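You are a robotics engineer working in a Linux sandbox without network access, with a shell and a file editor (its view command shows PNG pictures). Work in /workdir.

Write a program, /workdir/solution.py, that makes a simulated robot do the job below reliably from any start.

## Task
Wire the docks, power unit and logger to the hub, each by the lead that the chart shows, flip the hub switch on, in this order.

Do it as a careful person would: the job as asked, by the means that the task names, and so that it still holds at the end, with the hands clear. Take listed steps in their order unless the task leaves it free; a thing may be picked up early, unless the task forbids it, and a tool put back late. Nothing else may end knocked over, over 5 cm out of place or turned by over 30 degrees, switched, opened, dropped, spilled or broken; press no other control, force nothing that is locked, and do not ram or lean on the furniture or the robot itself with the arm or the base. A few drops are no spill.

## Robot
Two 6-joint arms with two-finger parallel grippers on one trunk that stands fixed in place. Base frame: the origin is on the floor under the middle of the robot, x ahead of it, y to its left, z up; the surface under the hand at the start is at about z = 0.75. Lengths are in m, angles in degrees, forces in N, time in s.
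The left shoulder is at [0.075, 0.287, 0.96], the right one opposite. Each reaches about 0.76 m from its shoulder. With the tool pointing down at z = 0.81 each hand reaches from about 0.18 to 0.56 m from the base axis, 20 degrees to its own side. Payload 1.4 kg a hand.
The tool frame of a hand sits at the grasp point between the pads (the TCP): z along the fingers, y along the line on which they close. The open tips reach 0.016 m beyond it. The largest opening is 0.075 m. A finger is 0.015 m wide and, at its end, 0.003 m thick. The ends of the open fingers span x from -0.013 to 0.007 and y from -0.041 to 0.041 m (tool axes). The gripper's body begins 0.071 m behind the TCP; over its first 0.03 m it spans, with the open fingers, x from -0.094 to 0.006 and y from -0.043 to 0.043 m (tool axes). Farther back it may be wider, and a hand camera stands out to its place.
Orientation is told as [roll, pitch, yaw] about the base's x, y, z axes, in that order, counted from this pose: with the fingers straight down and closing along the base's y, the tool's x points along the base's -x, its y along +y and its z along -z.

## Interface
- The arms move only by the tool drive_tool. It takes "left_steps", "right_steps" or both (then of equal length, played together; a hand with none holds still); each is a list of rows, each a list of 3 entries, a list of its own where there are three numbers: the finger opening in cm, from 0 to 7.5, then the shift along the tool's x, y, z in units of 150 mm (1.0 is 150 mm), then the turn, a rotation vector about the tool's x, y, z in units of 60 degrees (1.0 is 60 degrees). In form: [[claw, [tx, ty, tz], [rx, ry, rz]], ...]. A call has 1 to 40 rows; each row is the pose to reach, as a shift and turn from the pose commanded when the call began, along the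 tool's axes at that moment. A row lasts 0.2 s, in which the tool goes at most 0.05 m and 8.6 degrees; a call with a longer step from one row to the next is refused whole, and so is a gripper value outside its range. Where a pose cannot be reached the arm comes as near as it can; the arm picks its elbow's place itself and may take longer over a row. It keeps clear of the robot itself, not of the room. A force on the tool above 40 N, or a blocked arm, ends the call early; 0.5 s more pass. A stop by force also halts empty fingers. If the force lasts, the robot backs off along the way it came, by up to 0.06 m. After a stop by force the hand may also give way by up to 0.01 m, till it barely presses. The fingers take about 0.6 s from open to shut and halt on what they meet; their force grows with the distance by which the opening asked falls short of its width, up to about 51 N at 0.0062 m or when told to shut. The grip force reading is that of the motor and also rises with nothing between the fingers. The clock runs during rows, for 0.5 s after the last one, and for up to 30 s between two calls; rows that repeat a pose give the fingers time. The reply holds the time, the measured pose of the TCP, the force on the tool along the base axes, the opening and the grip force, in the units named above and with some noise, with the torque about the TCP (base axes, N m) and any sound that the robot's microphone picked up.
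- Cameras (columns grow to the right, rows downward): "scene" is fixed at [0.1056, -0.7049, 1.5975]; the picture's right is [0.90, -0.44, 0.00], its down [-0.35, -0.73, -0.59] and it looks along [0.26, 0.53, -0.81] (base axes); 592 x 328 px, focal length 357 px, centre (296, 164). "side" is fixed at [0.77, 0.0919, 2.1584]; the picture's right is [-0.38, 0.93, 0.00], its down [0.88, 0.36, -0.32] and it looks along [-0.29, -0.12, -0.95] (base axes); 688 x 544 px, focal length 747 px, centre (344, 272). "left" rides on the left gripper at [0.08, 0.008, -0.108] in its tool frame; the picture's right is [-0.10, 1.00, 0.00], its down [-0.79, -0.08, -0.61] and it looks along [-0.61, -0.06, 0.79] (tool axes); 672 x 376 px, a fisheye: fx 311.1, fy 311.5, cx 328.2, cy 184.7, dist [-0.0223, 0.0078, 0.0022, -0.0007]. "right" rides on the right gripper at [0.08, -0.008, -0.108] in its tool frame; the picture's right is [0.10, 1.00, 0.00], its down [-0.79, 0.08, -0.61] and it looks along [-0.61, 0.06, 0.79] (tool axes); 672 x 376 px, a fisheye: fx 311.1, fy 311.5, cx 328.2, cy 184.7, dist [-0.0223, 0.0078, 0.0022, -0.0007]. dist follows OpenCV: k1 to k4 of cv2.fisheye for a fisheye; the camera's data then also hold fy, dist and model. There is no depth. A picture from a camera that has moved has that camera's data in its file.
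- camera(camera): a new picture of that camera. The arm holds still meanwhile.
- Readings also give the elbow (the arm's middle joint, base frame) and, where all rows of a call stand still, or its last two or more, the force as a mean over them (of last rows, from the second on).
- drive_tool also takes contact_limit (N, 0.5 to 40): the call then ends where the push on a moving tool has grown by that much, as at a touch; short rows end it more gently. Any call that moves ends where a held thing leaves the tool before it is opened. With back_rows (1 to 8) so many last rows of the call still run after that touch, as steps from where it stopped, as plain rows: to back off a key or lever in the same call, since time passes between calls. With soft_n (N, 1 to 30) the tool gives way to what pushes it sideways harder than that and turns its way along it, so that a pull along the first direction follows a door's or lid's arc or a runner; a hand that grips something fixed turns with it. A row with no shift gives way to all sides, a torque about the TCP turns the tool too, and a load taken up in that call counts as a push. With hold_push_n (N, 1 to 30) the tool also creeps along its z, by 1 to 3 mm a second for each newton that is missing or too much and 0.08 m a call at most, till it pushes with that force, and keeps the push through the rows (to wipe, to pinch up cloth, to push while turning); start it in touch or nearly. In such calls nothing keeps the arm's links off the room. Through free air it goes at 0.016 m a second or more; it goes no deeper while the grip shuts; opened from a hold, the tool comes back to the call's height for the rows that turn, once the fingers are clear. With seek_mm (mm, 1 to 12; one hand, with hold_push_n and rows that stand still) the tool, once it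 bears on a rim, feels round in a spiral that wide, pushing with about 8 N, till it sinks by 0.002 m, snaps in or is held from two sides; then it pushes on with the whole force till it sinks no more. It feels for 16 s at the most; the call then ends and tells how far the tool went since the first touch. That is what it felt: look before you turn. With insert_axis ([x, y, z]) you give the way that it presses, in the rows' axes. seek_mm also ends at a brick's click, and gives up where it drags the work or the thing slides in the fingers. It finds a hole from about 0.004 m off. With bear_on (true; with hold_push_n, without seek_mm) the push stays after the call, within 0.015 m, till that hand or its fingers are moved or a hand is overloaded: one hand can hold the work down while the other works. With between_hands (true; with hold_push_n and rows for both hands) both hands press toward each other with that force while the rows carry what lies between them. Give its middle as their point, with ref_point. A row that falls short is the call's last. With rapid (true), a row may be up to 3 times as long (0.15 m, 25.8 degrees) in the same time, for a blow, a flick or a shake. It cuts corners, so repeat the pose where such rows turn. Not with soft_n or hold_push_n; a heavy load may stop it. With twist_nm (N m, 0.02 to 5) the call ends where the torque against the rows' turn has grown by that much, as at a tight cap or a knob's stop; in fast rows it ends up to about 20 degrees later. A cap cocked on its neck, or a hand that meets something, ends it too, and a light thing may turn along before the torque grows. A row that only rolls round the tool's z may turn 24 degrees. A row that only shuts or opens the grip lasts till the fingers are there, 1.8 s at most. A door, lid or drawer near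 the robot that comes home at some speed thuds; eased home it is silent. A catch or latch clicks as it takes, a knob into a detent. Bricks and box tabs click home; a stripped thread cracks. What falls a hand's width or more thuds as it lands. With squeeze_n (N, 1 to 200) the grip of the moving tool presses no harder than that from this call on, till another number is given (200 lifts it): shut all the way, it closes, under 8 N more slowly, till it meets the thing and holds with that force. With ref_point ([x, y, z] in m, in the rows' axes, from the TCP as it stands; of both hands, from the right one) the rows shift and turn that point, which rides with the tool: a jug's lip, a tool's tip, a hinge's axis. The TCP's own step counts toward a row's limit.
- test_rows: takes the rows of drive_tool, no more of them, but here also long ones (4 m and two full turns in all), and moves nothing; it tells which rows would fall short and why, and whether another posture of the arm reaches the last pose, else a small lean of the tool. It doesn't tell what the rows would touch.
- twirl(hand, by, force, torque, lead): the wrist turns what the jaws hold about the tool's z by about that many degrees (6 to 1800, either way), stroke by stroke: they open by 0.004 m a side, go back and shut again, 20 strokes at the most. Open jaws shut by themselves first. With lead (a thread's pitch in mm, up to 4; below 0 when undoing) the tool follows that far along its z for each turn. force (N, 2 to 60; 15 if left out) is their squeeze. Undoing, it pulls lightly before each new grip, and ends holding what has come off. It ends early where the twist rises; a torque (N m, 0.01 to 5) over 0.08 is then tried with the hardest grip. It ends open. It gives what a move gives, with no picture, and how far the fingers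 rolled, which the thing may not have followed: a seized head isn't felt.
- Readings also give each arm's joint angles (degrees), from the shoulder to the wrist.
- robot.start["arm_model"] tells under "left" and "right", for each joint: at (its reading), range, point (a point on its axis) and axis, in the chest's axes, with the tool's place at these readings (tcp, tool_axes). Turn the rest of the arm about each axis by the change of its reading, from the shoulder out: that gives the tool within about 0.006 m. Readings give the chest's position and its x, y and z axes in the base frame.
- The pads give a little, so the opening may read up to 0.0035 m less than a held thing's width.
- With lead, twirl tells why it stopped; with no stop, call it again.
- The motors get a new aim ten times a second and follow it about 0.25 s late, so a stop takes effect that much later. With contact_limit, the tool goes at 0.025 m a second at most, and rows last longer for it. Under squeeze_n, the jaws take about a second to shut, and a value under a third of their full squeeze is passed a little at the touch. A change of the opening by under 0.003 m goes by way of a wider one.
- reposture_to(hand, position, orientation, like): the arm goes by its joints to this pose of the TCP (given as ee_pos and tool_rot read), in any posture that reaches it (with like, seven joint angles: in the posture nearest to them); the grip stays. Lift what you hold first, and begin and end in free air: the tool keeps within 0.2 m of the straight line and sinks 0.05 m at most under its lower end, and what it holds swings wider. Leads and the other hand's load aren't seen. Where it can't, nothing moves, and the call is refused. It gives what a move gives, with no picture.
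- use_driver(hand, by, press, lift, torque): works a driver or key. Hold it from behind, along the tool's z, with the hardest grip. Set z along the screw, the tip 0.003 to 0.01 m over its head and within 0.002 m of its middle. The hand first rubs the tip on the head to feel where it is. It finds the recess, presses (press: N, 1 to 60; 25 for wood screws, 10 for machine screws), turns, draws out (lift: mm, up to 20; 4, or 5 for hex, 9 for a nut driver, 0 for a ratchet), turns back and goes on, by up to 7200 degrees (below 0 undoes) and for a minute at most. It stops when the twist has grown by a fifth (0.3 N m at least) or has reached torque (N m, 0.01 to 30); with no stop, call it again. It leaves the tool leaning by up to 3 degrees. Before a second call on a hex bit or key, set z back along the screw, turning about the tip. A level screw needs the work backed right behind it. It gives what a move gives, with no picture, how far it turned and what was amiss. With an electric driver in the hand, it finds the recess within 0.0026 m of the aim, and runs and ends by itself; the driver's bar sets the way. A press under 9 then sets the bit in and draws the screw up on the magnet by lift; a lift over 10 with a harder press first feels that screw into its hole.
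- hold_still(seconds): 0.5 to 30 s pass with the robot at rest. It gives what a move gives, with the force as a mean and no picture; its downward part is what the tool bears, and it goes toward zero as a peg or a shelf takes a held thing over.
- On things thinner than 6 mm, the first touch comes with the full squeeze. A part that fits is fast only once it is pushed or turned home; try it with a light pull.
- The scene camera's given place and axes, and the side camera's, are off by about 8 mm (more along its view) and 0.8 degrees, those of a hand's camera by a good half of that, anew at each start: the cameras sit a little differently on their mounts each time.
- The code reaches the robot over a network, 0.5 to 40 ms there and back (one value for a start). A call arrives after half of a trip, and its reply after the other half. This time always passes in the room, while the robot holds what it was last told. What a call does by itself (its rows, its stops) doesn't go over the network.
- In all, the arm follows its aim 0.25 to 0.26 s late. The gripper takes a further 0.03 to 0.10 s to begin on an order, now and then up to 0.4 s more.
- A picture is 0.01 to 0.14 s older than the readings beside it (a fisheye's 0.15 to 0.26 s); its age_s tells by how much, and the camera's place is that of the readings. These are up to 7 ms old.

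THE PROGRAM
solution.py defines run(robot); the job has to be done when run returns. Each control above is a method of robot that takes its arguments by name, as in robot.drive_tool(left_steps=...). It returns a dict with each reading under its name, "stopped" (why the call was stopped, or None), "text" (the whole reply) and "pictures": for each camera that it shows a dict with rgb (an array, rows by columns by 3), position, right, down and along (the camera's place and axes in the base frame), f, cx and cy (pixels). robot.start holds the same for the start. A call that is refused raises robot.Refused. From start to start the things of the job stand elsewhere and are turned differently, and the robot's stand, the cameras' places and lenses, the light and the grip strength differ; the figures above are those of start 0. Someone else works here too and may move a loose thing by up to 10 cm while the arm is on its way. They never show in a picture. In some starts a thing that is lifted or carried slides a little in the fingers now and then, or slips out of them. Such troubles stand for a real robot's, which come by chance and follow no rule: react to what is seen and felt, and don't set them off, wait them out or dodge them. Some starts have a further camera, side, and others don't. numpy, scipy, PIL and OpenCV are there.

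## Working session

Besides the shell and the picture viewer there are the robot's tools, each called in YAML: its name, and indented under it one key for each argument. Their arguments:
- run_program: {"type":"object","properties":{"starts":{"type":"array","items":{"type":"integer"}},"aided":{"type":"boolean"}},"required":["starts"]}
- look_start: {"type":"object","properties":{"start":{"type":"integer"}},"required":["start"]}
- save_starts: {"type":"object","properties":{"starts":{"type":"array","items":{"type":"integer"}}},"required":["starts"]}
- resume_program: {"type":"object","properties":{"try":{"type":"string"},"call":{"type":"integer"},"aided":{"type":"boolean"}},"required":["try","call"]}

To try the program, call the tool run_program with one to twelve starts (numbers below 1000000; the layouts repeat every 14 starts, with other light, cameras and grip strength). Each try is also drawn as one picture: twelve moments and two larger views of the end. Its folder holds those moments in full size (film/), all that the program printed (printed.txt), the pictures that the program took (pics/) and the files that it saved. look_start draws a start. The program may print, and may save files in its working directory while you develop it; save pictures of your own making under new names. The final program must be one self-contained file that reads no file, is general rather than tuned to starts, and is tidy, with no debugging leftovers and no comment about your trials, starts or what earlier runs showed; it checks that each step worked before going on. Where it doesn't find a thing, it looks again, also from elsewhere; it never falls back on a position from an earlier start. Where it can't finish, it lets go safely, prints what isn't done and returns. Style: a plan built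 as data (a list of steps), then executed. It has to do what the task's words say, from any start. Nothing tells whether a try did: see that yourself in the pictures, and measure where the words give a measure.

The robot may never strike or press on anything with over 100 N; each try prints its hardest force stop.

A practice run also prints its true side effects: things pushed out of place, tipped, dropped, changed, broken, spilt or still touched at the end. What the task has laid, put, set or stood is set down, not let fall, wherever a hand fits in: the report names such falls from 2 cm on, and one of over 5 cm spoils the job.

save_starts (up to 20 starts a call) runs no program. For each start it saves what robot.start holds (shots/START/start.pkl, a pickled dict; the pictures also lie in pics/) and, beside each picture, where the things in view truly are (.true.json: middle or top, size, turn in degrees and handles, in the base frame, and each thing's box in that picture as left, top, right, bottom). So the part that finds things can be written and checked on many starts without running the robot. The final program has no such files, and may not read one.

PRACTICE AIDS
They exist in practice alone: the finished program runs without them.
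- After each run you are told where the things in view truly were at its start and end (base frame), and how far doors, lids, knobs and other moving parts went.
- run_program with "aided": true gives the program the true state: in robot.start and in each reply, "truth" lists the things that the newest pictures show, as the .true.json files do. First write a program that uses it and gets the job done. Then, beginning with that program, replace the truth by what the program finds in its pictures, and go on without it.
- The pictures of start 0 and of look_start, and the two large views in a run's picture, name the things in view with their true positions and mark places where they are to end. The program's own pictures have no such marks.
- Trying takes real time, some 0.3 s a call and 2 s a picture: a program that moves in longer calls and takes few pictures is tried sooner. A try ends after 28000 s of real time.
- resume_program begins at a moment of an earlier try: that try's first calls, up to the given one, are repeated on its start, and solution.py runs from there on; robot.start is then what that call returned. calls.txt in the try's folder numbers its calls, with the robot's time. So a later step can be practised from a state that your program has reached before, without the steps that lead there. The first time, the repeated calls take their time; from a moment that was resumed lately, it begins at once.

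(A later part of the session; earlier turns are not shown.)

```bash
cd /workdir && cat src/e_arm.py
```

```text
# ---------------------------------------------------------------- the arms

JOINT_LOW = np.array([-148, -88, 2, -88, 20, -118.0])
JOINT_HIGH = np.array([173, 118, 175, 88, 160, 118.0])
STIFFNESS = np.array([80, 80, 80, 11, 10, 10.0])
SHOULDER = {hand: np.array([0.06, 0.3 * SIDE[hand], 0.96]) for hand in HANDS}
UPPER_ARM, FOREARM, WRIST = 0.264, np.array([0.245, 0, 0.06]), 0.074
WRIST_TO_TCP = np.array([0.044, 0, 0.1663])
LINK_MASS = np.array([1.5, 1.0, 0.47, 0.4, 0.75])
LENS = np.array([0.08, 0, -0.108])
PAD = np.array([-0.002, 0, 0.008])
GAZE = np.array([-0.37, 0, 0.93])
FINGERTIP = np.array([0.0056, 0.0016, 0.0124])
TRUNK = np.array([[-0.2, -0.41, 0.795, 0.147, 0.41, 0.845], [-0.04, -0.04, 0, 0.04, 0.04, 2],
                  [0, 0.26, 0.8, 0.1, 0.34, 1], [0, -0.34, 0.8, 0.1, -0.26, 1]])
OPEN = 0.075
FENCE = 0.56  # the arms keep this near to the hub on either side
NOWHERE = np.array([[0, 0, -9.0]])


def chain(hand, q):
    """The joints' points and axes, and the tool's pose, at the joint angles q."""
    s, q = SIDE[hand], np.moveaxis(q, -1, 0)
    frame, points, axes = Pose(np.broadcast_to(SHOULDER[hand], q.shape[1:] + (3,))), [], []
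    for axis, angle, link in ((-s * Z, q[0], 0.02 * X), (Y, q[1], UPPER_ARM * Z), (Y, q[2] - 90, FOREARM),
                              (Y, q[3], WRIST * X), (s * Z, q[4] - 90, 0 * X), (-s * X, q[5], 0 * X)):
        points.append(frame.p)
        axes.append(frame.R @ axis)
        turn = frame.R @ about(axis, angle)
        frame = Pose(frame.p + turn @ link, turn)
    turn = frame.R @ np.column_stack([-Z, Y, X])
    return np.stack(points, -2), np.stack(axes, -2), Pose(frame.p + turn @ WRIST_TO_TCP, turn)


def joints_for(hand, tool):
    """The joint angles for a tool pose, and the length by which the arm could reach farther."""
    s = SIDE[hand]
    x, y, z = np.moveaxis(tool @ -WRIST_TO_TCP - SHOULDER[hand], -1, 0)
    heading = np.arctan2(y, x)
    R = spin(-heading[..., None] * Z) @ tool.R
    swing, pitch = np.arcsin(np.clip(R[..., 1, 2], -1, 1)), np.arctan2(-R[..., 2, 2], R[..., 0, 2])
    out, up = np.hypot(x, y) - 0.02 - WRIST * np.cos(pitch), z + WRIST * np.sin(pitch)
    a, b, span = UPPER_ARM, norm(FOREARM), np.hypot(out, up)
    elbow = np.arccos(np.clip((span ** 2 - a * a - b * b) / (2 * a * b), -1, 1))
    upper = np.arctan2(up, out) + np.arctan2(b * np.sin(elbow), a + b * np.cos(elbow))
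    fore = upper - elbow - np.arctan2(FOREARM[2], FOREARM[0])
    rolled = spin(-swing[..., None] * Z) @ spin(-pitch[..., None] * Y) @ R
    roll = np.arctan2(rolled[..., 1, 0], -rolled[..., 2, 0])
    q = np.stack([-s * heading, np.pi / 2 - upper, upper - fore, pitch + fore, np.pi / 2 + s * swing, -s * roll], -1)
    return np.degrees(q), a + b - span


def gravity_torques(points, axes, tool):
    centres = np.stack([points[..., 1:3, :].mean(-2), points[..., 2:4, :].mean(-2), points[..., 4, :],
                        points[..., 4, :], tool @ [-0.04, 0, -0.11]], -2)
    moments = np.cross(centres[..., None, :, :] - points[..., None, :], -9.81 * Z) * LINK_MASS[:, None]
    return (np.triu(np.ones((6, 5)), -1) * dot(moments, axes[..., None, :])).sum(-1)


class Calibration:
    """Where a hand truly is on the bench, learned from what its camera sees of the devices.

    The terms: the camera's shift and turn on its mount, each joint's offset, each joint's sag
    for a newton metre, and the shift and turn of the arm's foot.
    """

    SPREAD = np.array([0.004, 0.004, 0.007] + [0.007] * 3 + [0.03] * 6 + [1e-6, 0.001, 0.002, 0.006, 0.006, 1e-6]
                      + [0.07, 0.07, 0.004] + [0.003, 0.003, 0.015])
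    SLACK = np.diag([0.0004 ** 2] * 3 + [0.0015 ** 2] * 3)

    def __init__(self, hand, mount):
        self.hand, self.mount = hand, mount
        self.terms = np.zeros(len(self.SPREAD))
        self.covariance = np.diag(self.SPREAD ** 2)
        self.sightings, self.tips = [], (np.zeros((0, len(self.terms))), np.zeros(0))

    def foot(self):
        """The base frame as this arm has it, on the bench."""
        root, turn = SHOULDER[self.hand], spin(self.terms[21:])
        return Pose(root - turn @ root + self.terms[18:21] - WORK_AREA, turn)

    def lens(self):
        """The camera's pose in the tool's frame."""
        return self.mount @ Pose(self.terms[:3], spin(self.terms[3:6]))

    def misreading(self, q):
        return np.degrees(self.terms[6:12] + self.terms[12:18] * gravity_torques(*chain(self.hand, q)))

    def tool(self, q):
        """The true pose at the joint readings q."""
        return self.foot() @ chain(self.hand, q + self.misreading(q))[2]

    def joints(self, tool):
        """The joint readings at a true pose."""
        q = joints_for(self.hand, self.foot().inv() @ tool)[0]
        return q - self.misreading(q)

    def room(self, tool):
        """Degrees left to the nearest limit of a joint, or of the reach."""
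        q, spare = joints_for(self.hand, self.foot().inv() @ tool)
        q = q - np.degrees(self.terms[6:12])
        return np.minimum(np.minimum(q - JOINT_LOW, JOINT_HIGH - q).min(-1), 700 * spare)

    def camera(self, q):
        """The camera's true pose, and how it changes with the terms."""
        points, axes, tool = chain(self.hand, q)
        torques = gravity_torques(points, axes, tool)[..., None, :]
        camera, foot = self.tool(q) @ self.lens(), self.foot()
        points, axes = foot @ points, axes @ foot.R.T
        levers = camera.p[..., None, :] - points
        slope = np.zeros(q.shape + self.terms.shape)
        slope[..., :3, :3] = slope[..., 3:, 3:6] = camera.R
        slope[..., 6:12] = np.concatenate([np.cross(axes, levers), axes], -1).swapaxes(-1, -2)
        slope[..., 12:18] = slope[..., 6:12] * torques
        slope[..., 18:] = np.eye(6)
        slope[..., :3, 21:] = np.cross(np.eye(3), levers[..., :1, :]).swapaxes(-1, -2)
        return camera, slope

    def learn(self, q, camera, information):
        doubt = np.linalg.inv(0.5 * information + np.eye(6)) + self.SLACK
        self.sightings.append((q, camera, np.linalg.inv(doubt)))
        self.solve()

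    def learn_tips(self, pictures, gap):
        """Ties the camera to the fingertips, which stay dark in all its pictures while the rest changes."""
        light, picture = np.exp(np.max([picture.log.mean(-1) for picture in pictures], 0)), pictures[0]
        tips = (FINGERTIP + gap / 2 * Y) * [[1, 1, 1], [1, -1, 1]]
        expected, found = picture.project(tips, self.lens()), []
        for x, y in np.rint(expected).astype(int) - 14:
            patch = cv2.resize(light[y:y + 29, x:x + 29], None, fx=4, fy=4, interpolation=cv2.INTER_CUBIC)
            dark = patch < (np.percentile(patch, 5) + np.percentile(patch[:40], 30)) / 2
            labels = cv2.connectedComponents(dark.astype(np.uint8))[1]
            rows, columns = np.nonzero(labels == np.bincount(labels[dark]).argmax())
            found.append(np.array([columns[rows < rows.min() + 8].mean(), rows.min()]) / 4 + [x, y] - 0.375)
        miss = (found - expected).ravel()
        note('tips', miss.round(1))  #D
        if np.abs(miss).max() < 10 and np.abs(miss[:2] - miss[2:]).max() < 4:
            moved = (self.lens() @ Pose().nudged(1e-5 * np.eye(6))).inv() @ tips
            slope = np.zeros((4, len(self.terms)))
            slope[:, :6] = (picture.project(moved, Pose()) - expected).reshape(6, 4).T / 1e-5
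            self.tips = slope / 0.8, (miss + slope @ self.terms) / 0.8
            self.solve()

    def solve(self):
        tip_slope, tip_places = self.tips
        prior = np.diag(self.SPREAD ** -2.0) + tip_slope.T @ tip_slope
        postures, cameras, weights = zip(*self.sightings)
        postures, cameras, weights = np.array(postures), Pose.join(cameras), np.array(weights)
        for _ in range(3):
            model, slope = self.camera(postures)
            miss = model.minus(cameras)
            surprise = np.einsum("ni,nij,nj->n", miss, weights, miss) * (len(postures) > 4)
            weighted = slope.swapaxes(1, 2) @ weights / (1 + surprise / 30)[:, None, None]
            self.covariance = np.linalg.inv((weighted @ slope).sum(0) + prior)
            pull = np.einsum("nij,nj->i", weighted, miss) + prior @ self.terms - tip_places @ tip_slope
            self.terms = self.terms - self.covariance @ pull


class Hand:
    """A hand's shape in its tool frame at one opening: fingers, body, motor and camera."""

    END = ((0.007, 0.016, 0.003), (-0.007, 0.016, 0.003), (-0.013, 0.013, 0.003))
    SEEN_END = ((0.002, 0.0155, 0.002), (-0.006, 0.0155, 0.002))
    KINK = ((0.006, -0.01, 0.006), (-0.028, -0.01, 0.005))
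    ROOT = ((0.007, -0.058, 0.028), (-0.07, -0.058, 0.02))

    def __init__(self, gap):
        def fingers(profile, spacing):
            return [Solid([[x, s * (gap / 2 + y), z] for x, z, thick in profile for y in (0, thick)], spacing)
                    for s in (1, -1)]

        camera = np.vstack([box_corners(LENS - [0.008, 0.018, 0.026], LENS + [0.02, 0.018, 0.006]),
                            box_corners((-0.012, -0.004, -0.124), (-0.01, 0.004, -0.114))])
        rest = fingers(self.KINK + self.ROOT, 0.025) + [
            Solid(box_corners((-0.097, -0.046, -0.1), (0.008, 0.046, -0.058)), 0.035),
            Solid(box_corners((-0.075, -0.032, -0.2), (-0.012, 0.032, -0.1)), 0.05), Solid(camera, 0.04)]
        self.solids = fingers(self.END + self.KINK, 0.007) + rest
        self.seen = fingers(self.SEEN_END + self.KINK, 0.01) + rest
        self.points = np.concatenate([solid.points for solid in self.solids])
        self.sides = np.repeat([1, -1, 1, -1, 0, 0, 0], [len(solid.points) for solid in self.solids])[:, None]
        self.balls = np.array([[x, s * y, z, radius] for s in (1, -1) for x, y, z, radius in (
            (-0.004, gap / 2 + 0.002, 0.004, 0.013), (-0.015, gap / 2 + 0.004, -0.022, 0.021),
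            (-0.028, gap / 2 + 0.008, -0.048, 0.028), (-0.018, 0.022, -0.08, 0.033), (-0.072, 0.022, -0.08, 0.033))]
            + [[-0.044, 0, -0.125, 0.04], [-0.044, 0, -0.17, 0.042], [0.03, 0, -0.12, 0.02], [0.085, 0, -0.117, 0.028]])

    def distance(self, points):
        return np.min([solid.distance(points) for solid in self.solids], 0)


@lru_cache(None)
def hand_of_millimetres(gap):
    return Hand(gap / 1000)


def hand_shape(gap):
    return hand_of_millimetres(round(1000 * gap))


class Arm:
    """One arm. Poses are true ones on the bench; aim is the commanded pose as the robot reads it."""

    WRIST_BALLS = [11, 14, 15, 16, 17, 18]

    def __init__(self, rig, hand):
        self.rig, self.hand = rig, hand
        self.aim, self.opening = self.read, min(self.gap, OPEN)
        self.load, self.sag, self.resting, self.failures = None, np.zeros(6), False, []
        self.model = Calibration(hand, self.read.inv() @ Picture(rig.robot.start["pictures"][hand]).given)

    def reading(self, name):
        return self.rig.readings[f"{self.hand}_{name}"]

    @property
    def read(self):
        turn = Rotation.from_euler("xyz", self.reading("tool_rot"), degrees=True).as_matrix()
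        return Pose(self.reading("ee_pos"), turn @ DOWN)

    @property
    def gap(self):
        return self.reading("finger_gap")

    @property
    def q(self):
        return joints_for(self.hand, self.read)[0]

    @property
    def aim_q(self):
        return joints_for(self.hand, self.aim)[0]

    @property
    def pose(self):
        return self.model.tool(self.q)

    @property
    def other(self):
        return self.rig.arms[OTHER[self.hand]]

    def rows(self, reads):
        steps = self.aim.inv() @ reads
        return {self.hand + "_steps": [[100 * self.opening, list(p / 0.15), list(turn / 60)]
                                       for p, turn in zip(steps.p, np.degrees(rotvec(steps.R)))]}

    def drive(self, postures, step=0.04, pressing=False):
        """Goes through these joint postures, each in one row or more; returns what the robot said."""
        rows, last = [], self.aim_q
        for q in np.clip(postures, np.minimum(JOINT_LOW, last), np.maximum(JOINT_HIGH, last)):
            path = chain(self.hand, np.linspace(last, q, 9))[2]
            change = path[1:].minus(path[:-1])
            count = int(8 * max(norm(change[:, :3]).max() / step, np.degrees(norm(change[:, 3:]).max()) / 8)) + 1
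            rows += list(np.linspace(last, q, count + 1)[1:])
            last = q
        said, self.resting = "", False
        for first in range(0, len(rows), 40):
            reads = chain(self.hand, np.array(rows[first:first + 40]))[2]
            short = re.search(r"\(row (\d+): ([^;]*)", self.rig.call("test_rows", **self.rows(reads))["text"])
            if short:
                if "other arm" not in short[2]:
                    self.failures += [(rows[first + int(short[1]) - 1], 12)] * 2
                raise Obstructed(f"the {self.hand} arm cannot go there: {short[2]}")
            reply = self.rig.call("drive_tool", **self.rows(reads))
            said += reply["text"]
            self.aim = self.read if reply["stopped"] else reads[-1]
            if self.load:
                self.load.follow(self.pose @ self.load.pose)
            if reply["stopped"] and not (pressing and "blocked" in reply["stopped"]):
                raise Trouble(reply["stopped"])
        return said

    def grip(self, opening):
        self.opening = opening
        if self.rig.call("drive_tool", **self.rows(Pose.join([self.aim] * 2)))["stopped"]:
            self.aim = self.read
        return self.gap

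    def balls(self, q):
        """Balls that cover the hand and the arm: their middles and radii."""
        joints, _, tool = chain(self.hand, q + np.degrees(self.model.terms[6:12]))
        hand = hand_shape(max(self.opening, 0.012)).balls
        links = [joints[..., a, :] + share * (joints[..., a + 1, :] - joints[..., a, :])
                 for a, share in ((3, 0), (2, 0.75), (2, 0.5), (2, 0.25), (2, 0), (1, 0.5), (1, 0))]
        middles = np.concatenate([tool @ hand[:, :3], np.stack(links, -2)], -2)
        return self.model.foot() @ middles, np.concatenate([hand[:, 3], np.full(len(links), 0.045)])

    def crowding(self, q, lead=NOWHERE):
        """A cost for nearing the trunk, the fence, the standing leads, a loose lead, and postures that failed."""
        middles, radii = self.balls(q)
        trunk = (box_distance(self.model.foot().inv() @ middles, TRUNK) - radii)[..., :-3].min(-1)
        fence = (np.abs(middles[..., 1]) + radii)[..., :-3].max(-1) - FENCE
        cost = np.minimum(np.maximum(0.032 - trunk, 0) / 0.01, 3) ** 2 + (np.maximum(fence, 0) / 0.01) ** 2
        for points, margin, weight in ((self.rig.cords, 0.01, 50), (lead, 0.015, 150)):
            cost = cost + weight * np.maximum(margin + radii - ball_distance(middles, points, 0), 0).max(-1)
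        return cost + sum(3 * np.exp(-dot(q - failed, q - failed) / width ** 2) for failed, width in self.failures)

    def risk(self, q, alone=False, lead=NOWHERE):
        """A cost for nearing anything; over 10 is a touch."""
        return self.nearness(q, alone) + self.crowding(q, lead)

    def nearness(self, q, alone=False):
        """The part of the risk that comes from the table, the devices and the other arm."""
        middles, radii = self.balls(q)
        gaps = np.minimum(middles[..., 2], box_distance(middles, self.rig.boxes))
        if not alone:
            gaps = np.minimum(gaps, ball_distance(middles, *self.other.balls(self.other.q)))
        return 10 * (np.maximum(0.03 - (gaps - radii).min(-1), 0) / 0.03) ** 3

    def travel(self, tool):
        """Goes to a pose through free air, by the best of many ways."""
        goal, count = self.model.joints(tool), 120
        for scatter in (1, 1.5, 2):
            start = self.aim_q
            shares = (RANDOM.uniform(0, 0.5, (count, 2)) + [0, 0.5])[..., None]
            detour = RANDOM.normal([-0.015, 0, 0.06], 0.05, (count, 1, 3)) + RANDOM.normal(0, 0.025, (count, 2, 3))
            vias = self.model.tool(start + shares * (goal - start))
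            vias = vias.shifted(detour * np.linspace(0, 1.5 * scatter, count)[:, None, None])
            ways = np.concatenate([np.tile(start, (count, 1, 1)), self.model.joints(vias), np.tile(goal, (count, 1, 1))], 1)
            path = np.linspace(ways[:, :-1], ways[:, 1:], 7, axis=2).reshape(count, -1, 6)
            near, tools = self.nearness(path), self.model.tool(path)
            if self.load:
                near = near + self.load.strain(tools @ self.load.pose)
            risks = near + self.crowding(path, NOWHERE if self.load else self.rig.lead)
            lengths = norm(np.diff(tools.p, axis=1)) + 0.002 * np.abs(np.diff(path, axis=1)).max(-1)
            costs = (lengths * (3 + 10 * risks[:, 1:])).sum(1) + risks.max(1)
            costs[(self.model.room(vias).min(1) < 1) | (near.max(1) > max(10, near[0, [0, -1]].max() + 1))] = np.inf
            best = costs.argmin()
            note(self.hand, 'travel', mm(tool.p), best, round(costs[best], 1), risks[best, [0, -1]].round(1), round(risks[best].max(), 1))  #D
            if np.isfinite(costs[best]):
                with suppress(Obstructed):
                    self.drive([*ways[best, 1:], *self.shaken(goal)[3:]], 0.03 if self.load else 0.04)
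                    self.sag = np.zeros(6)
                    return
        self.failures.append((goal, 20))
        raise Trouble(f"the {self.hand} arm has no free way")

    def viewpoint(self, target, distance, liking, alone):
        """The cost and pose of the best free place to see the target from; liking judges lines of sight."""
        count = 2500
        turns = tool_axes(RANDOM.uniform(-150, 150, count), RANDOM.uniform(-40, 70, count))
        farther, aside = RANDOM.uniform(0, 0.8, count) ** 2, RANDOM.normal(0, 0.12, count)
        gaze = unit(GAZE + aside[:, None] * Y) * distance * (1 + farther[:, None])
        tools = Pose(target - (turns @ (LENS + gaze)[..., None])[..., 0], turns)
        keep = self.model.room(tools) > 4
        if not keep.any():
            return np.inf, None
        tools, other = tools[keep], self.other.pose.inv()
        q, sights = self.model.joints(tools), unit(target - tools @ LENS)
        blocked = hidden(np.tile(target, (len(q), 1)), tools @ LENS, self.rig.boxes) + (not alone) * np.any(
            [solid.hit(other @ target, -sights @ other.R.T) < distance for solid in hand_shape(self.other.gap).seen], 0)
        costs = (self.risk(q, alone, self.rig.lead) + 5 * blocked + 0.005 * np.abs(q - self.aim_q).max(-1) - liking(sights)
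                 + 3 * (farther + aside ** 2)[keep] + 0.3 * np.abs(tools.x[:, 1]))
        return costs.min(), tools[costs.argmin()]

    @staticmethod
    def shaken(q, shake=1.0):
        """Postures that die away round q, so that the joints' friction lets them come to rest there."""
        return [q + shake * size * np.array([1, 1, 1, 2, 2, 2]) for size in (0.5, -0.4, 0.3, -0.2, 0.1, 0)]

    def line(self, end, spacing=0.015):
        start = self.model.tool(self.aim_q)
        change = end.minus(start)
        shares = np.linspace(0, 1, int(norm(change[:3]) / spacing) + 2)[1:, None]
        return list(self.model.joints(start.nudged(shares * change)))

    def slide(self, tool, step=0.02):
        """Goes straight to a pose."""
        return self.drive(self.line(tool, step), 1.1 * step)

    def settle(self, tool, within=0.001, shake=1.0, point=PAD, tries=4):
        """Brings a point of the tool to rest as at this pose, making up for the joints' sag and friction."""
        goal, errors = self.model.joints(tool), []
        for k in range(tries):
            q = goal + self.sag
            self.drive(self.line(self.model.tool(q)) + self.shaken(q, shake), 0.02)
            errors.append(mm(self.pose @ point - tool @ point))  #D
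            if norm(self.pose @ point - tool @ point) < within:
                break
            self.sag = np.clip(self.sag + 0.7 * (goal - self.q), -2.5, 2.5)
        note(self.hand, 'settle', *errors, self.sag.round(2))  #D

    def pressing(self, tool, point, force):
        """The postures to command so that a point of the tool presses with this force."""
        q = self.model.joints(tool)
        points, axes, _ = chain(self.hand, q)
        foot = self.model.foot()
        levers = (tool @ point)[..., None, :] - foot @ points
        return q + np.degrees(np.cross(axes @ foot.R.T, levers) @ force / STIFFNESS)

    def rest(self):
        """Goes out of the way, up in front of its shoulder."""
        if not self.resting:
            self.travel(self.model.foot() @ Pose([0.29, 0.33 * SIDE[self.hand], 1.0], tool_axes(0, 5)))
        self.resting = True

    def look(self):
        """A picture from the hand's camera, placed on the bench as well as the devices allow."""
        picture = Picture(self.rig.call("camera", camera=self.hand)["pictures"][self.hand])
        q = joints_for(self.hand, picture.given @ self.model.mount.inv())[0]
        guess, slope = self.model.camera(q)
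        picture.pose = guess
        for solid in hand_shape(self.gap).seen[:5]:
            picture.cover(solid, self.model.tool(q), ["black"], 0.001)
        for solid in hand_shape(self.other.gap).seen:
            picture.cover(solid, self.other.pose, ["black"], 0.001)
        doubt = slope @ self.model.covariance @ slope.T + 4 * self.model.SLACK
        stage = min((len(self.model.sightings) + 2) // 3, 2)
        starts = guess.nudged(RANDOM.multivariate_normal(np.zeros(6), doubt, 30) * (np.arange(30) > 0)[:, None])
        if stage == 0:
            match_bench(picture, doubt)
            starts = Pose().nudged(RANDOM.normal(size=(60, 6)) * ([0.002] * 3 + [0.025] * 2 + [0.005])) @ picture.pose
        fits = []
        for picture.pose in starts[:2] if stage == 2 else starts:
            fits.append((*fit_camera(picture, guess, doubt, [10, 7, 5, 4, 3, 2, 2][stage:]), picture.pose))
        agree, share, information, picture.pose = max(fits, key=lambda fit: fit[0])
        picture.quality = agree, round(share, 2)  #D
        picture.guess = guess  #D
        if agree >= (60, 50, 25)[stage] and share > (0.72, 0.62, 0.5)[stage]:
            pull = np.linalg.solve(doubt, picture.pose.minus(guess))
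            alone = picture.pose.nudged(np.linalg.solve(information + np.linalg.inv(20 * doubt), pull))
            self.model.learn(q, alone, information)
        else:
            picture.pose = guess
        picture.tool = picture.pose @ self.model.lens().inv()
        for box, colours in zip(self.rig.boxes, self.rig.paints):
            picture.cover(box_solid(*box), Pose(), colours, 0.001)
        return picture


class Rig:
    """The robot with its newest readings, and what is in its way: boxes, standing leads and the loose lead."""

    def __init__(self, robot):
        self.robot, self.readings = robot, dict(robot.start)
        self.arms = {hand: Arm(self, hand) for hand in HANDS}
        self.boxes, self.paints, self.cords, self.lead = FIXTURES, FIXTURE_PAINT, NOWHERE, NOWHERE

    def call(self, name, **arguments):
        try:
            reply = getattr(self.robot, name)(**arguments)
        except self.robot.Refused as refusal:
            raise Trouble(f"{name} was refused: {refusal}")
        self.readings.update(reply)
        return reply
```

```bash
cd /workdir && cat src/f_plan.py
```

```text
# ---------------------------------------------------------------- choosing grips
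# A plug lies flat but goes in upright, and a hand cannot lean that far at the table. So it is
# mostly passed from hand to hand: one holds the front of its body, the other the rear.
# A grip is the tool's pose in the plug's frame.

SLANTS = np.repeat([35, 45, 58, 72, 90, 108, 123, -52, -70, -90, -115], 4)
TURNS = about(Z, np.tile([0, 90, 180, 270], len(SLANTS) // 4)) @ about(Y, -SLANTS)
STATIONS = np.arange(-0.031, 0.004, 0.002)
PAD_OUTLINE = ConvexHull([corner[:2] for corner in Hand.END + Hand.KINK]).equations
STAND_OFF = 0.06
PLAY = 0.013
HANDOVER_COST = 2.0
TAUT = 0.26
SURVEY = np.array([[-0.16, y, 0] for y in (0, 0.2, -0.2, 0.36, -0.36)] + [[0.03, y, 0] for y in (0, 0.25, -0.25)])


def grip_gap(plug, grips):
    return np.where(np.abs(grips.y[..., 0]) > 0.75, *plug.size)


def contact(plug, grips):
    """Points on the two sides that face the pads, in the tool's frame, and which of them the pads cover."""
    across, along = np.meshgrid(np.linspace(-0.42, 0.42, 6), np.linspace(-BODY + 0.0005, -0.0005, 25))
    sides = [np.stack([s + 0 * across, across], -1) for s in (0.5, -0.5)]
    wide, thin = (np.concatenate([np.dstack([side[..., ::order] * plug.size, along]).reshape(-1, 3) for side in sides])
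                  for order in (1, -1))
    points = grips.inv() @ np.where((np.abs(grips.y[..., 0]) > 0.75)[..., None, None], wide, thin)
    return points, (points[..., ::2] @ PAD_OUTLINE[:, :2].T + PAD_OUTLINE[:, 2]).max(-1) < 0


def weakness(plug, grips):
    """A cost for the pads covering little of the plug, and for bending its lead."""
    covered = contact(plug, grips)[1]
    share = covered.reshape(covered.shape[:-1] + (2, -1)).mean(-1).min(-1)
    area = share * BODY * np.sqrt(0.009 * (plug.size.sum() - grip_gap(plug, grips)))
    slant = degrees_between(grips.z, Z)
    return np.where(area > 35e-6, (70e-6 / (area + 1e-9)) ** 2 + (np.maximum(60 - slant, 0) / 30) ** 2, np.inf)


def hand_points(tools, gaps):
    shape = hand_shape(0)
    return tools @ (shape.points + shape.sides * Y * np.asarray(gaps)[..., None, None] / 2)


def above_table(tools, openings):
    """The tool poses, lifted as far as needed to keep the fingers out of the table."""
    tips = tools @ (np.array([[x, s, z] for x, z, _ in Hand.END + Hand.KINK for s in (0.5, -0.5)])
                    * np.stack(np.broadcast_arrays(1, np.asarray(openings) + 0.004, 1), -1)[..., None, :])
    return tools.shifted(np.maximum(-tips[..., 2].min(-1), 0)[..., None] * Z)


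def clearance(tools, gaps, boxes):
    """The hand's distance from the table and the devices, less what its turn may be off by."""
    points, lever = hand_points(tools, gaps), norm(hand_shape(0).points - PAD)
    above = np.where(lever > 0.04, points[..., 2], 1)
    return (np.minimum(above, box_distance(points, boxes[boxes[:, 5] > 0.01])) - 0.04 * lever).min(-1)


def hands_apart(plug, one, two):
    """The least distance between two hands on one plug, while either comes or goes; two holds many grips."""
    least = np.inf
    for still, moving in ((one, two), (two, one)):
        shut, other = (float(np.ravel(grip_gap(plug, grip))[0]) - 0.001 for grip in (still, moving))
        for gap, back in ((other, 0), (other + PLAY, 0), (other + PLAY, 0.015), (other + PLAY, 0.04)):
            between = still.inv() @ moving.backed(back)
            for place, a, b in ((between, shut, gap), (between.inv(), gap, shut)):
                points = (place @ hand_shape(b).points).astype(np.float32)
                least = np.minimum(least, (hand_shape(a).distance(points) - 0.05 * norm(points - PAD)).min(-1))
    return least


def squeeze(apart):
    return np.where(apart > 0.0005, (np.maximum(0.004 - apart, 0) / 0.002) ** 2, np.inf)


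def cramp(room):
    return np.where(room > 3, (8 / np.maximum(room, 3)) ** 2, np.inf)


class Load:
    """A plug to be put into a socket.

    spot is where it is thought to be on the bench, and pose where it is in the hand that holds it.
    far is the other end of its lead, which is either fast in a socket or trails over the table.
    """

    def __init__(self, rig, colour, plug, socket):
        self.rig, self.colour, self.plug, self.socket = rig, colour, plug, socket
        self.seats = Pose(SOCKETS[socket], about(Z, np.arange(0, 360, 15 if plug.round else 180)) @ DOWN)
        self.spot, self.pose, self.far, self.fast = SURVEY[0], None, None, False

    def follow(self, pose):
        """Notes where the plug is now, and returns the likely course of its lead."""
        rear, self.spot = pose @ CORD_END, pose.p * [1, 1, 0]
        if not self.fast:
            away = (-pose.z if self.far is None else self.far - rear) * [1, 1, 0]
            self.far = rear * [1, 1, 0] + unit(away) * min(norm(away), np.sqrt(max(TAUT ** 2 - rear[2] ** 2, 0)))
        self.rig.lead = slack_lead(rear, -pose.z, self.far, Z if self.fast else unit((rear - self.far) * [1, 1, 0]))[3:]

    def strain(self, poses):
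        """A cost for the plug nearing anything, and for its lead getting taut or being dragged."""
        middles = poses @ MIDDLE
        near = 0.04 - np.minimum(middles[..., 2], box_distance(middles, self.rig.boxes))
        span = norm(poses @ (CORD_END - 0.025 * Z) - self.far - 0.025 * Z) + 0.05
        pull = np.maximum(span - CORD + 0.04, 0)
        return 10 * (np.maximum(near, 0) / 0.025) ** 3 + (10 * (pull / 0.04) ** 2 if self.fast else 4 * pull)


class Planner:
    """Finds the cheapest chain of grips from where a plug is to its socket."""

    def __init__(self, rig):
        self.rig, self.blocks = rig, {}
        self.places = Pose(RANDOM.uniform([-0.2, -0.15, 0.09], [-0.05, 0.22, 0.22], (5000, 3)),
                           Rotation.random(5000, random_state=RANDOM).as_matrix())
        self.grips = Pose(STATIONS[:, None] * Z - (TURNS @ PAD)[:, None], TURNS[:, None])
        self.reach = {hand: np.array([self.hold_cost(arm, self.places @ grip) for grip in self.grips[:, len(STATIONS) // 2]])
                      for hand, arm in rig.arms.items()}

    @staticmethod
    def hold_cost(arm, tools):
        """The cost of a hand being at these poses, and of backing away from them."""
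        cost = cramp(np.minimum(arm.model.room(tools), arm.model.room(tools.backed(STAND_OFF))))
        fine = np.isfinite(cost)
        for back in (0, STAND_OFF):
            cost[fine] += 0.5 * arm.risk(arm.model.joints(tools[fine].backed(back)), alone=True)
        return cost

    def picks(self, arm, load, pose, pictures):
        """Ways to pick the plug up: cost, row and column of the grip, tool pose and opening."""
        plug, count = load.plug, 12000
        rows, columns = RANDOM.choice(np.flatnonzero(np.abs(SLANTS) > 50), count), RANDOM.integers(len(STATIONS), size=count)
        level = Pose.from_axes(pose.p, np.cross(Z, pose.z) * np.sign(np.cross(Z, pose.z) @ pose.x + 1e-9), pose.z)
        pose = level if plug.round else pose
        roll = np.degrees(np.arctan2(level.x @ pose.y, level.x @ pose.x))
        rough = RANDOM.random((2, count)) < 0.4
        rolls = ((roll + 45) % 90 - 45) * RANDOM.random(count) ** 0.3 + rough[0] * RANDOM.normal(0, 14, count)
        skews = rough[1] * RANDOM.normal(0, 25, count)
        tools = pose.turned(about(Z, skews) @ about(pose.z, rolls), MIDDLE) @ self.grips[rows, columns]
        costs = (rolls / (40 if plug.round else 16)) ** 2 + (skews / 18) ** 2 + cramp(arm.model.room(tools))
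        keep = np.flatnonzero(np.isfinite(costs) & (tools.z[:, 2] < -0.4) & (np.abs(tools.y[:, 2]) < 0.6))[:2500]
        if not len(keep):
            return [[]]
        rows, columns, costs, tools = rows[keep], columns[keep], costs[keep], tools[keep]
        points, covered = contact(plug, pose.inv() @ tools)
        plays = RANDOM.choice([0.007, 0.01, 0.015], len(keep))
        openings = 2 * (np.abs(points[..., 1]) * covered).max(1) + plays
        tools = above_table(tools, openings)
        costs = costs + (0.015 - plays) / 0.008 + weakness(plug, pose.inv() @ tools) + self.hold_cost_near(arm, tools, openings, self.rig.lead)
        landing = np.array([[x, s, 0.013] for x in (-0.012, -0.003, 0.006) for s in (-0.5, -0.38, 0.38, 0.5)])
        spots = tools @ (landing * np.stack([1 + 0 * plays, openings + 0.005, 1 + 0 * plays], -1)[:, None])
        others = [[picture.sample(picture.project(spots), picture.likeness(colour)) for picture in pictures]
                  for colour in DOCK_Y if colour != load.colour]
        return costs + np.min(others, 1).max(0).sum(-1), rows, columns, tools, openings

    def hold_cost_near(self, arm, tools, gaps, lead=NOWHERE):
        """As hold_cost, for a hand that works close to the table or the devices."""
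        cost = cramp(np.minimum(arm.model.room(tools), arm.model.room(tools.backed(STAND_OFF))))
        fine = np.isfinite(cost)
        if fine.any():
            tools, gaps = tools[fine], np.broadcast_to(gaps, cost.shape)[fine]
            room = np.minimum(clearance(tools, gaps, self.rig.boxes), clearance(tools.backed(0.02), gaps, self.rig.boxes))
            cost[fine] += (np.where(room > -0.001, (np.maximum(0.005 - room, 0) / 0.003) ** 2, np.inf)
                           + arm.crowding(arm.model.joints(tools), lead)
                           + 0.3 * arm.risk(arm.model.joints(tools.backed(STAND_OFF)), True, lead))
        return cost

    def seatings(self, arm, load, grips, weak):
        """For each grip: the cost of putting the plug in with it, and the best way round for the plug."""
        costs = np.full((len(load.seats),) + weak.shape, np.inf)
        slants = np.degrees(np.arctan2(grips.x[..., 2], grips.z[..., 2]))
        usable = np.isfinite(weak) & (slants > 20) & (slants < 68)
        grips = grips[usable]
        for k, seat in enumerate(load.seats):
            tools = seat @ grips
            give = np.abs(arm.pressing(tools, PAD, -14 * Z) - arm.model.joints(tools)).max(-1)
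            costs[k][usable] = (self.hold_cost_near(arm, tools, grip_gap(load.plug, grips) + 0.009) + weak[usable]
                                + cramp(arm.model.room(tools.shifted(0.04 * Z))) + (np.maximum(give - 6, 0) / 2.5) ** 2)
        return costs.min(0), costs.argmin(0)

    def block(self, plug, grips, one, two):
        """The cost of nearness between the hands, for all stations of two rows of grips."""
        key = plug.name, one, two
        if key not in self.blocks or len(TURNS) in key:
            count = len(STATIONS)
            shifts = np.arange(1 - count, count)
            apart, far = np.zeros(len(shifts)), np.abs(shifts) > 3
            apart[far] = hands_apart(plug, grips[one, 0], grips[two, 0].shifted(0.002 * shifts[far, None] * Z))
            self.blocks[key] = squeeze(apart)[np.arange(count) - np.arange(count)[:, None] + count - 1]
        return self.blocks[key]

    def meeting(self, giver, load, grips, rough, detour):
        """The best pose of the plug for passing it between these two grips, and its cost."""
        twists = RANDOM.normal(size=(8, 30, 6)) * ([0.02] * 3 + [0.15] * 3)
        places = Pose.join([self.places[np.argsort(rough)[:30]].nudged(twists * np.linspace(0, 1, 8)[:, None, None])])
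        costs, balls = detour(places), []
        for arm, grip in zip((giver, giver.other), grips):
            costs = costs + self.hold_cost(arm, places @ grip)
            balls.append([arm.balls(arm.model.joints(places @ grip.backed(back))) for back in (0, STAND_OFF)])
        for one, two in ((0, 0), (0, 1), (1, 0)):
            for (middles, radii), others in ((balls[0][one], balls[1][two]), (balls[1][two], balls[0][one])):
                gap = (ball_distance(middles[:, Arm.WRIST_BALLS], *others) - radii[Arm.WRIST_BALLS]).min(-1)
                costs = costs + 3 * (np.maximum(0.035 - gap, 0) / 0.03) ** 3
        return costs.min(), places[costs.argmin()]

    def plan(self, load, pose, holder=None, pictures=()):
        """The next move for a plug at this pose, lying or held: a dict with the arm and what it needs."""
        plug, arms, middle = load.plug, self.rig.arms, len(STATIONS) // 2
        held = load.pose.inv() if holder else self.grips[0, middle]
        extra = held.shifted((STATIONS - STATIONS[middle])[:, None] * Z)
        grips = Pose(np.concatenate([self.grips.p, extra.p[None]]), np.concatenate([self.grips.R, extra.R[None]]))
        weak = weakness(plug, grips)
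        weak[-1] = np.where((np.arange(len(STATIONS)) == middle) & bool(holder), min(weak[-1, middle], 4), np.inf)
        if holder:
            starts = {holder.hand: (weak[-1, [middle]], [-1], [middle])}
        else:
            starts = {hand: self.picks(arm, load, pose, pictures) for hand, arm in arms.items()}

        def detour(places):
            turns = places.angle_to(pose) + np.min([places.angle_to(seat) for seat in load.seats], 0)
            return load.strain(places) + (turns / 200) ** 2 + 4 * norm(places.p - pose.p) + 2 * norm(places.p - load.seats.p[0])

        reach = {hand: np.vstack([self.reach[hand], self.hold_cost(arm, self.places @ held)]) for hand, arm in arms.items()}
        detours = detour(self.places)
        meets = {"left": np.array([(row + detours + reach["right"]).min(1) for row in reach["left"]])}
        meets["right"] = meets["left"].T
        covered = contact(plug, grips)[1].reshape(weak.shape + (2, 25, 6)).any((2, 4))
        rear, front = covered.argmax(-1), 24 - covered[..., ::-1].argmax(-1)
        ahead = rear[:, :, None, None] > front
        near = np.where(ahead | ahead.transpose(2, 3, 0, 1), np.float32(0), np.float32(np.inf))
        seatings = {hand: self.seatings(arm, load, grips, weak) for hand, arm in arms.items()}
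        checked = {}
        for _ in range(150):
            to_go = [{hand: seatings[hand][0] for hand in HANDS}]
            for _ in range(2):
                to_go.append({hand: ((near + (to_go[-1][OTHER[hand]] + weak).astype(np.float32)).min(3)
                                     + meets[hand][:, None]).min(2) + HANDOVER_COST for hand in HANDS})
            totals = {(passes, hand): start[0] + to_go[passes][hand][start[1], start[2]]
                      for passes in range(3) for hand, start in starts.items() if len(start[0])}
            if not totals or min(total.min() for total in totals.values()) > 40:
                break
            passes, first = min(totals, key=lambda key: totals[key].min())
            choice, fresh, chain = totals[passes, first].argmin(), False, []
            hand, row, column = first, starts[first][1][choice] % len(weak), starts[first][2][choice]
            for left in range(passes - 1, -1, -1):
                onward = to_go[left][OTHER[hand]] + weak + meets[hand][row][:, None]
                after = np.unravel_index((near[row, column] + onward).argmin(), weak.shape)
                key = (row, after[0])[::SIDE[hand]]
                if key not in checked:
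                    fresh, block = True, self.block(plug, grips, row, after[0])
                    near[row, :, after[0]], near[after[0], :, row] = block, block.T
                    meets["left"][key], checked[key] = self.meeting(
                        arms[hand], load, (grips[row, column], grips[after]),
                        detours + reach[hand][row] + reach[OTHER[hand]][after[0]], detour)
                chain.append({"place": checked[key], "grips": grips[after[0]], "station": after[1], "onward": onward[after[0]]})
                chain[-1]['say'] = (hand, (np.r_[SLANTS, 0][row], row % 4, mm(STATIONS[column])), (SLANTS[after[0]], after[0] % 4, mm(STATIONS[after[1]])), near[row, column][after].round(1), meets[hand][row, after[0]].round(1), weak[after].round(1))  #D
                hand, (row, column) = OTHER[hand], after
            if not fresh:
                move = {"arm": arms[first], "passes": chain, "seat": load.seats[seatings[hand][1][row, column]]}
                if not holder:
                    move.update(tool=starts[first][3][choice], opening=starts[first][4][choice])
                note('plan', first, passes, round(totals[passes, first].min(), 1), 'start', round(starts[first][0][choice], 1), 'seat', round(seatings[hand][0][row, column], 1), len(checked), *[str(c['say']).replace('np.float64', '').replace('np.int64', '').replace('np.float32', '') for c in chain])  #D
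                return move
        raise Trouble(f"no way was found to bring the {load.colour} plug to its socket")
```

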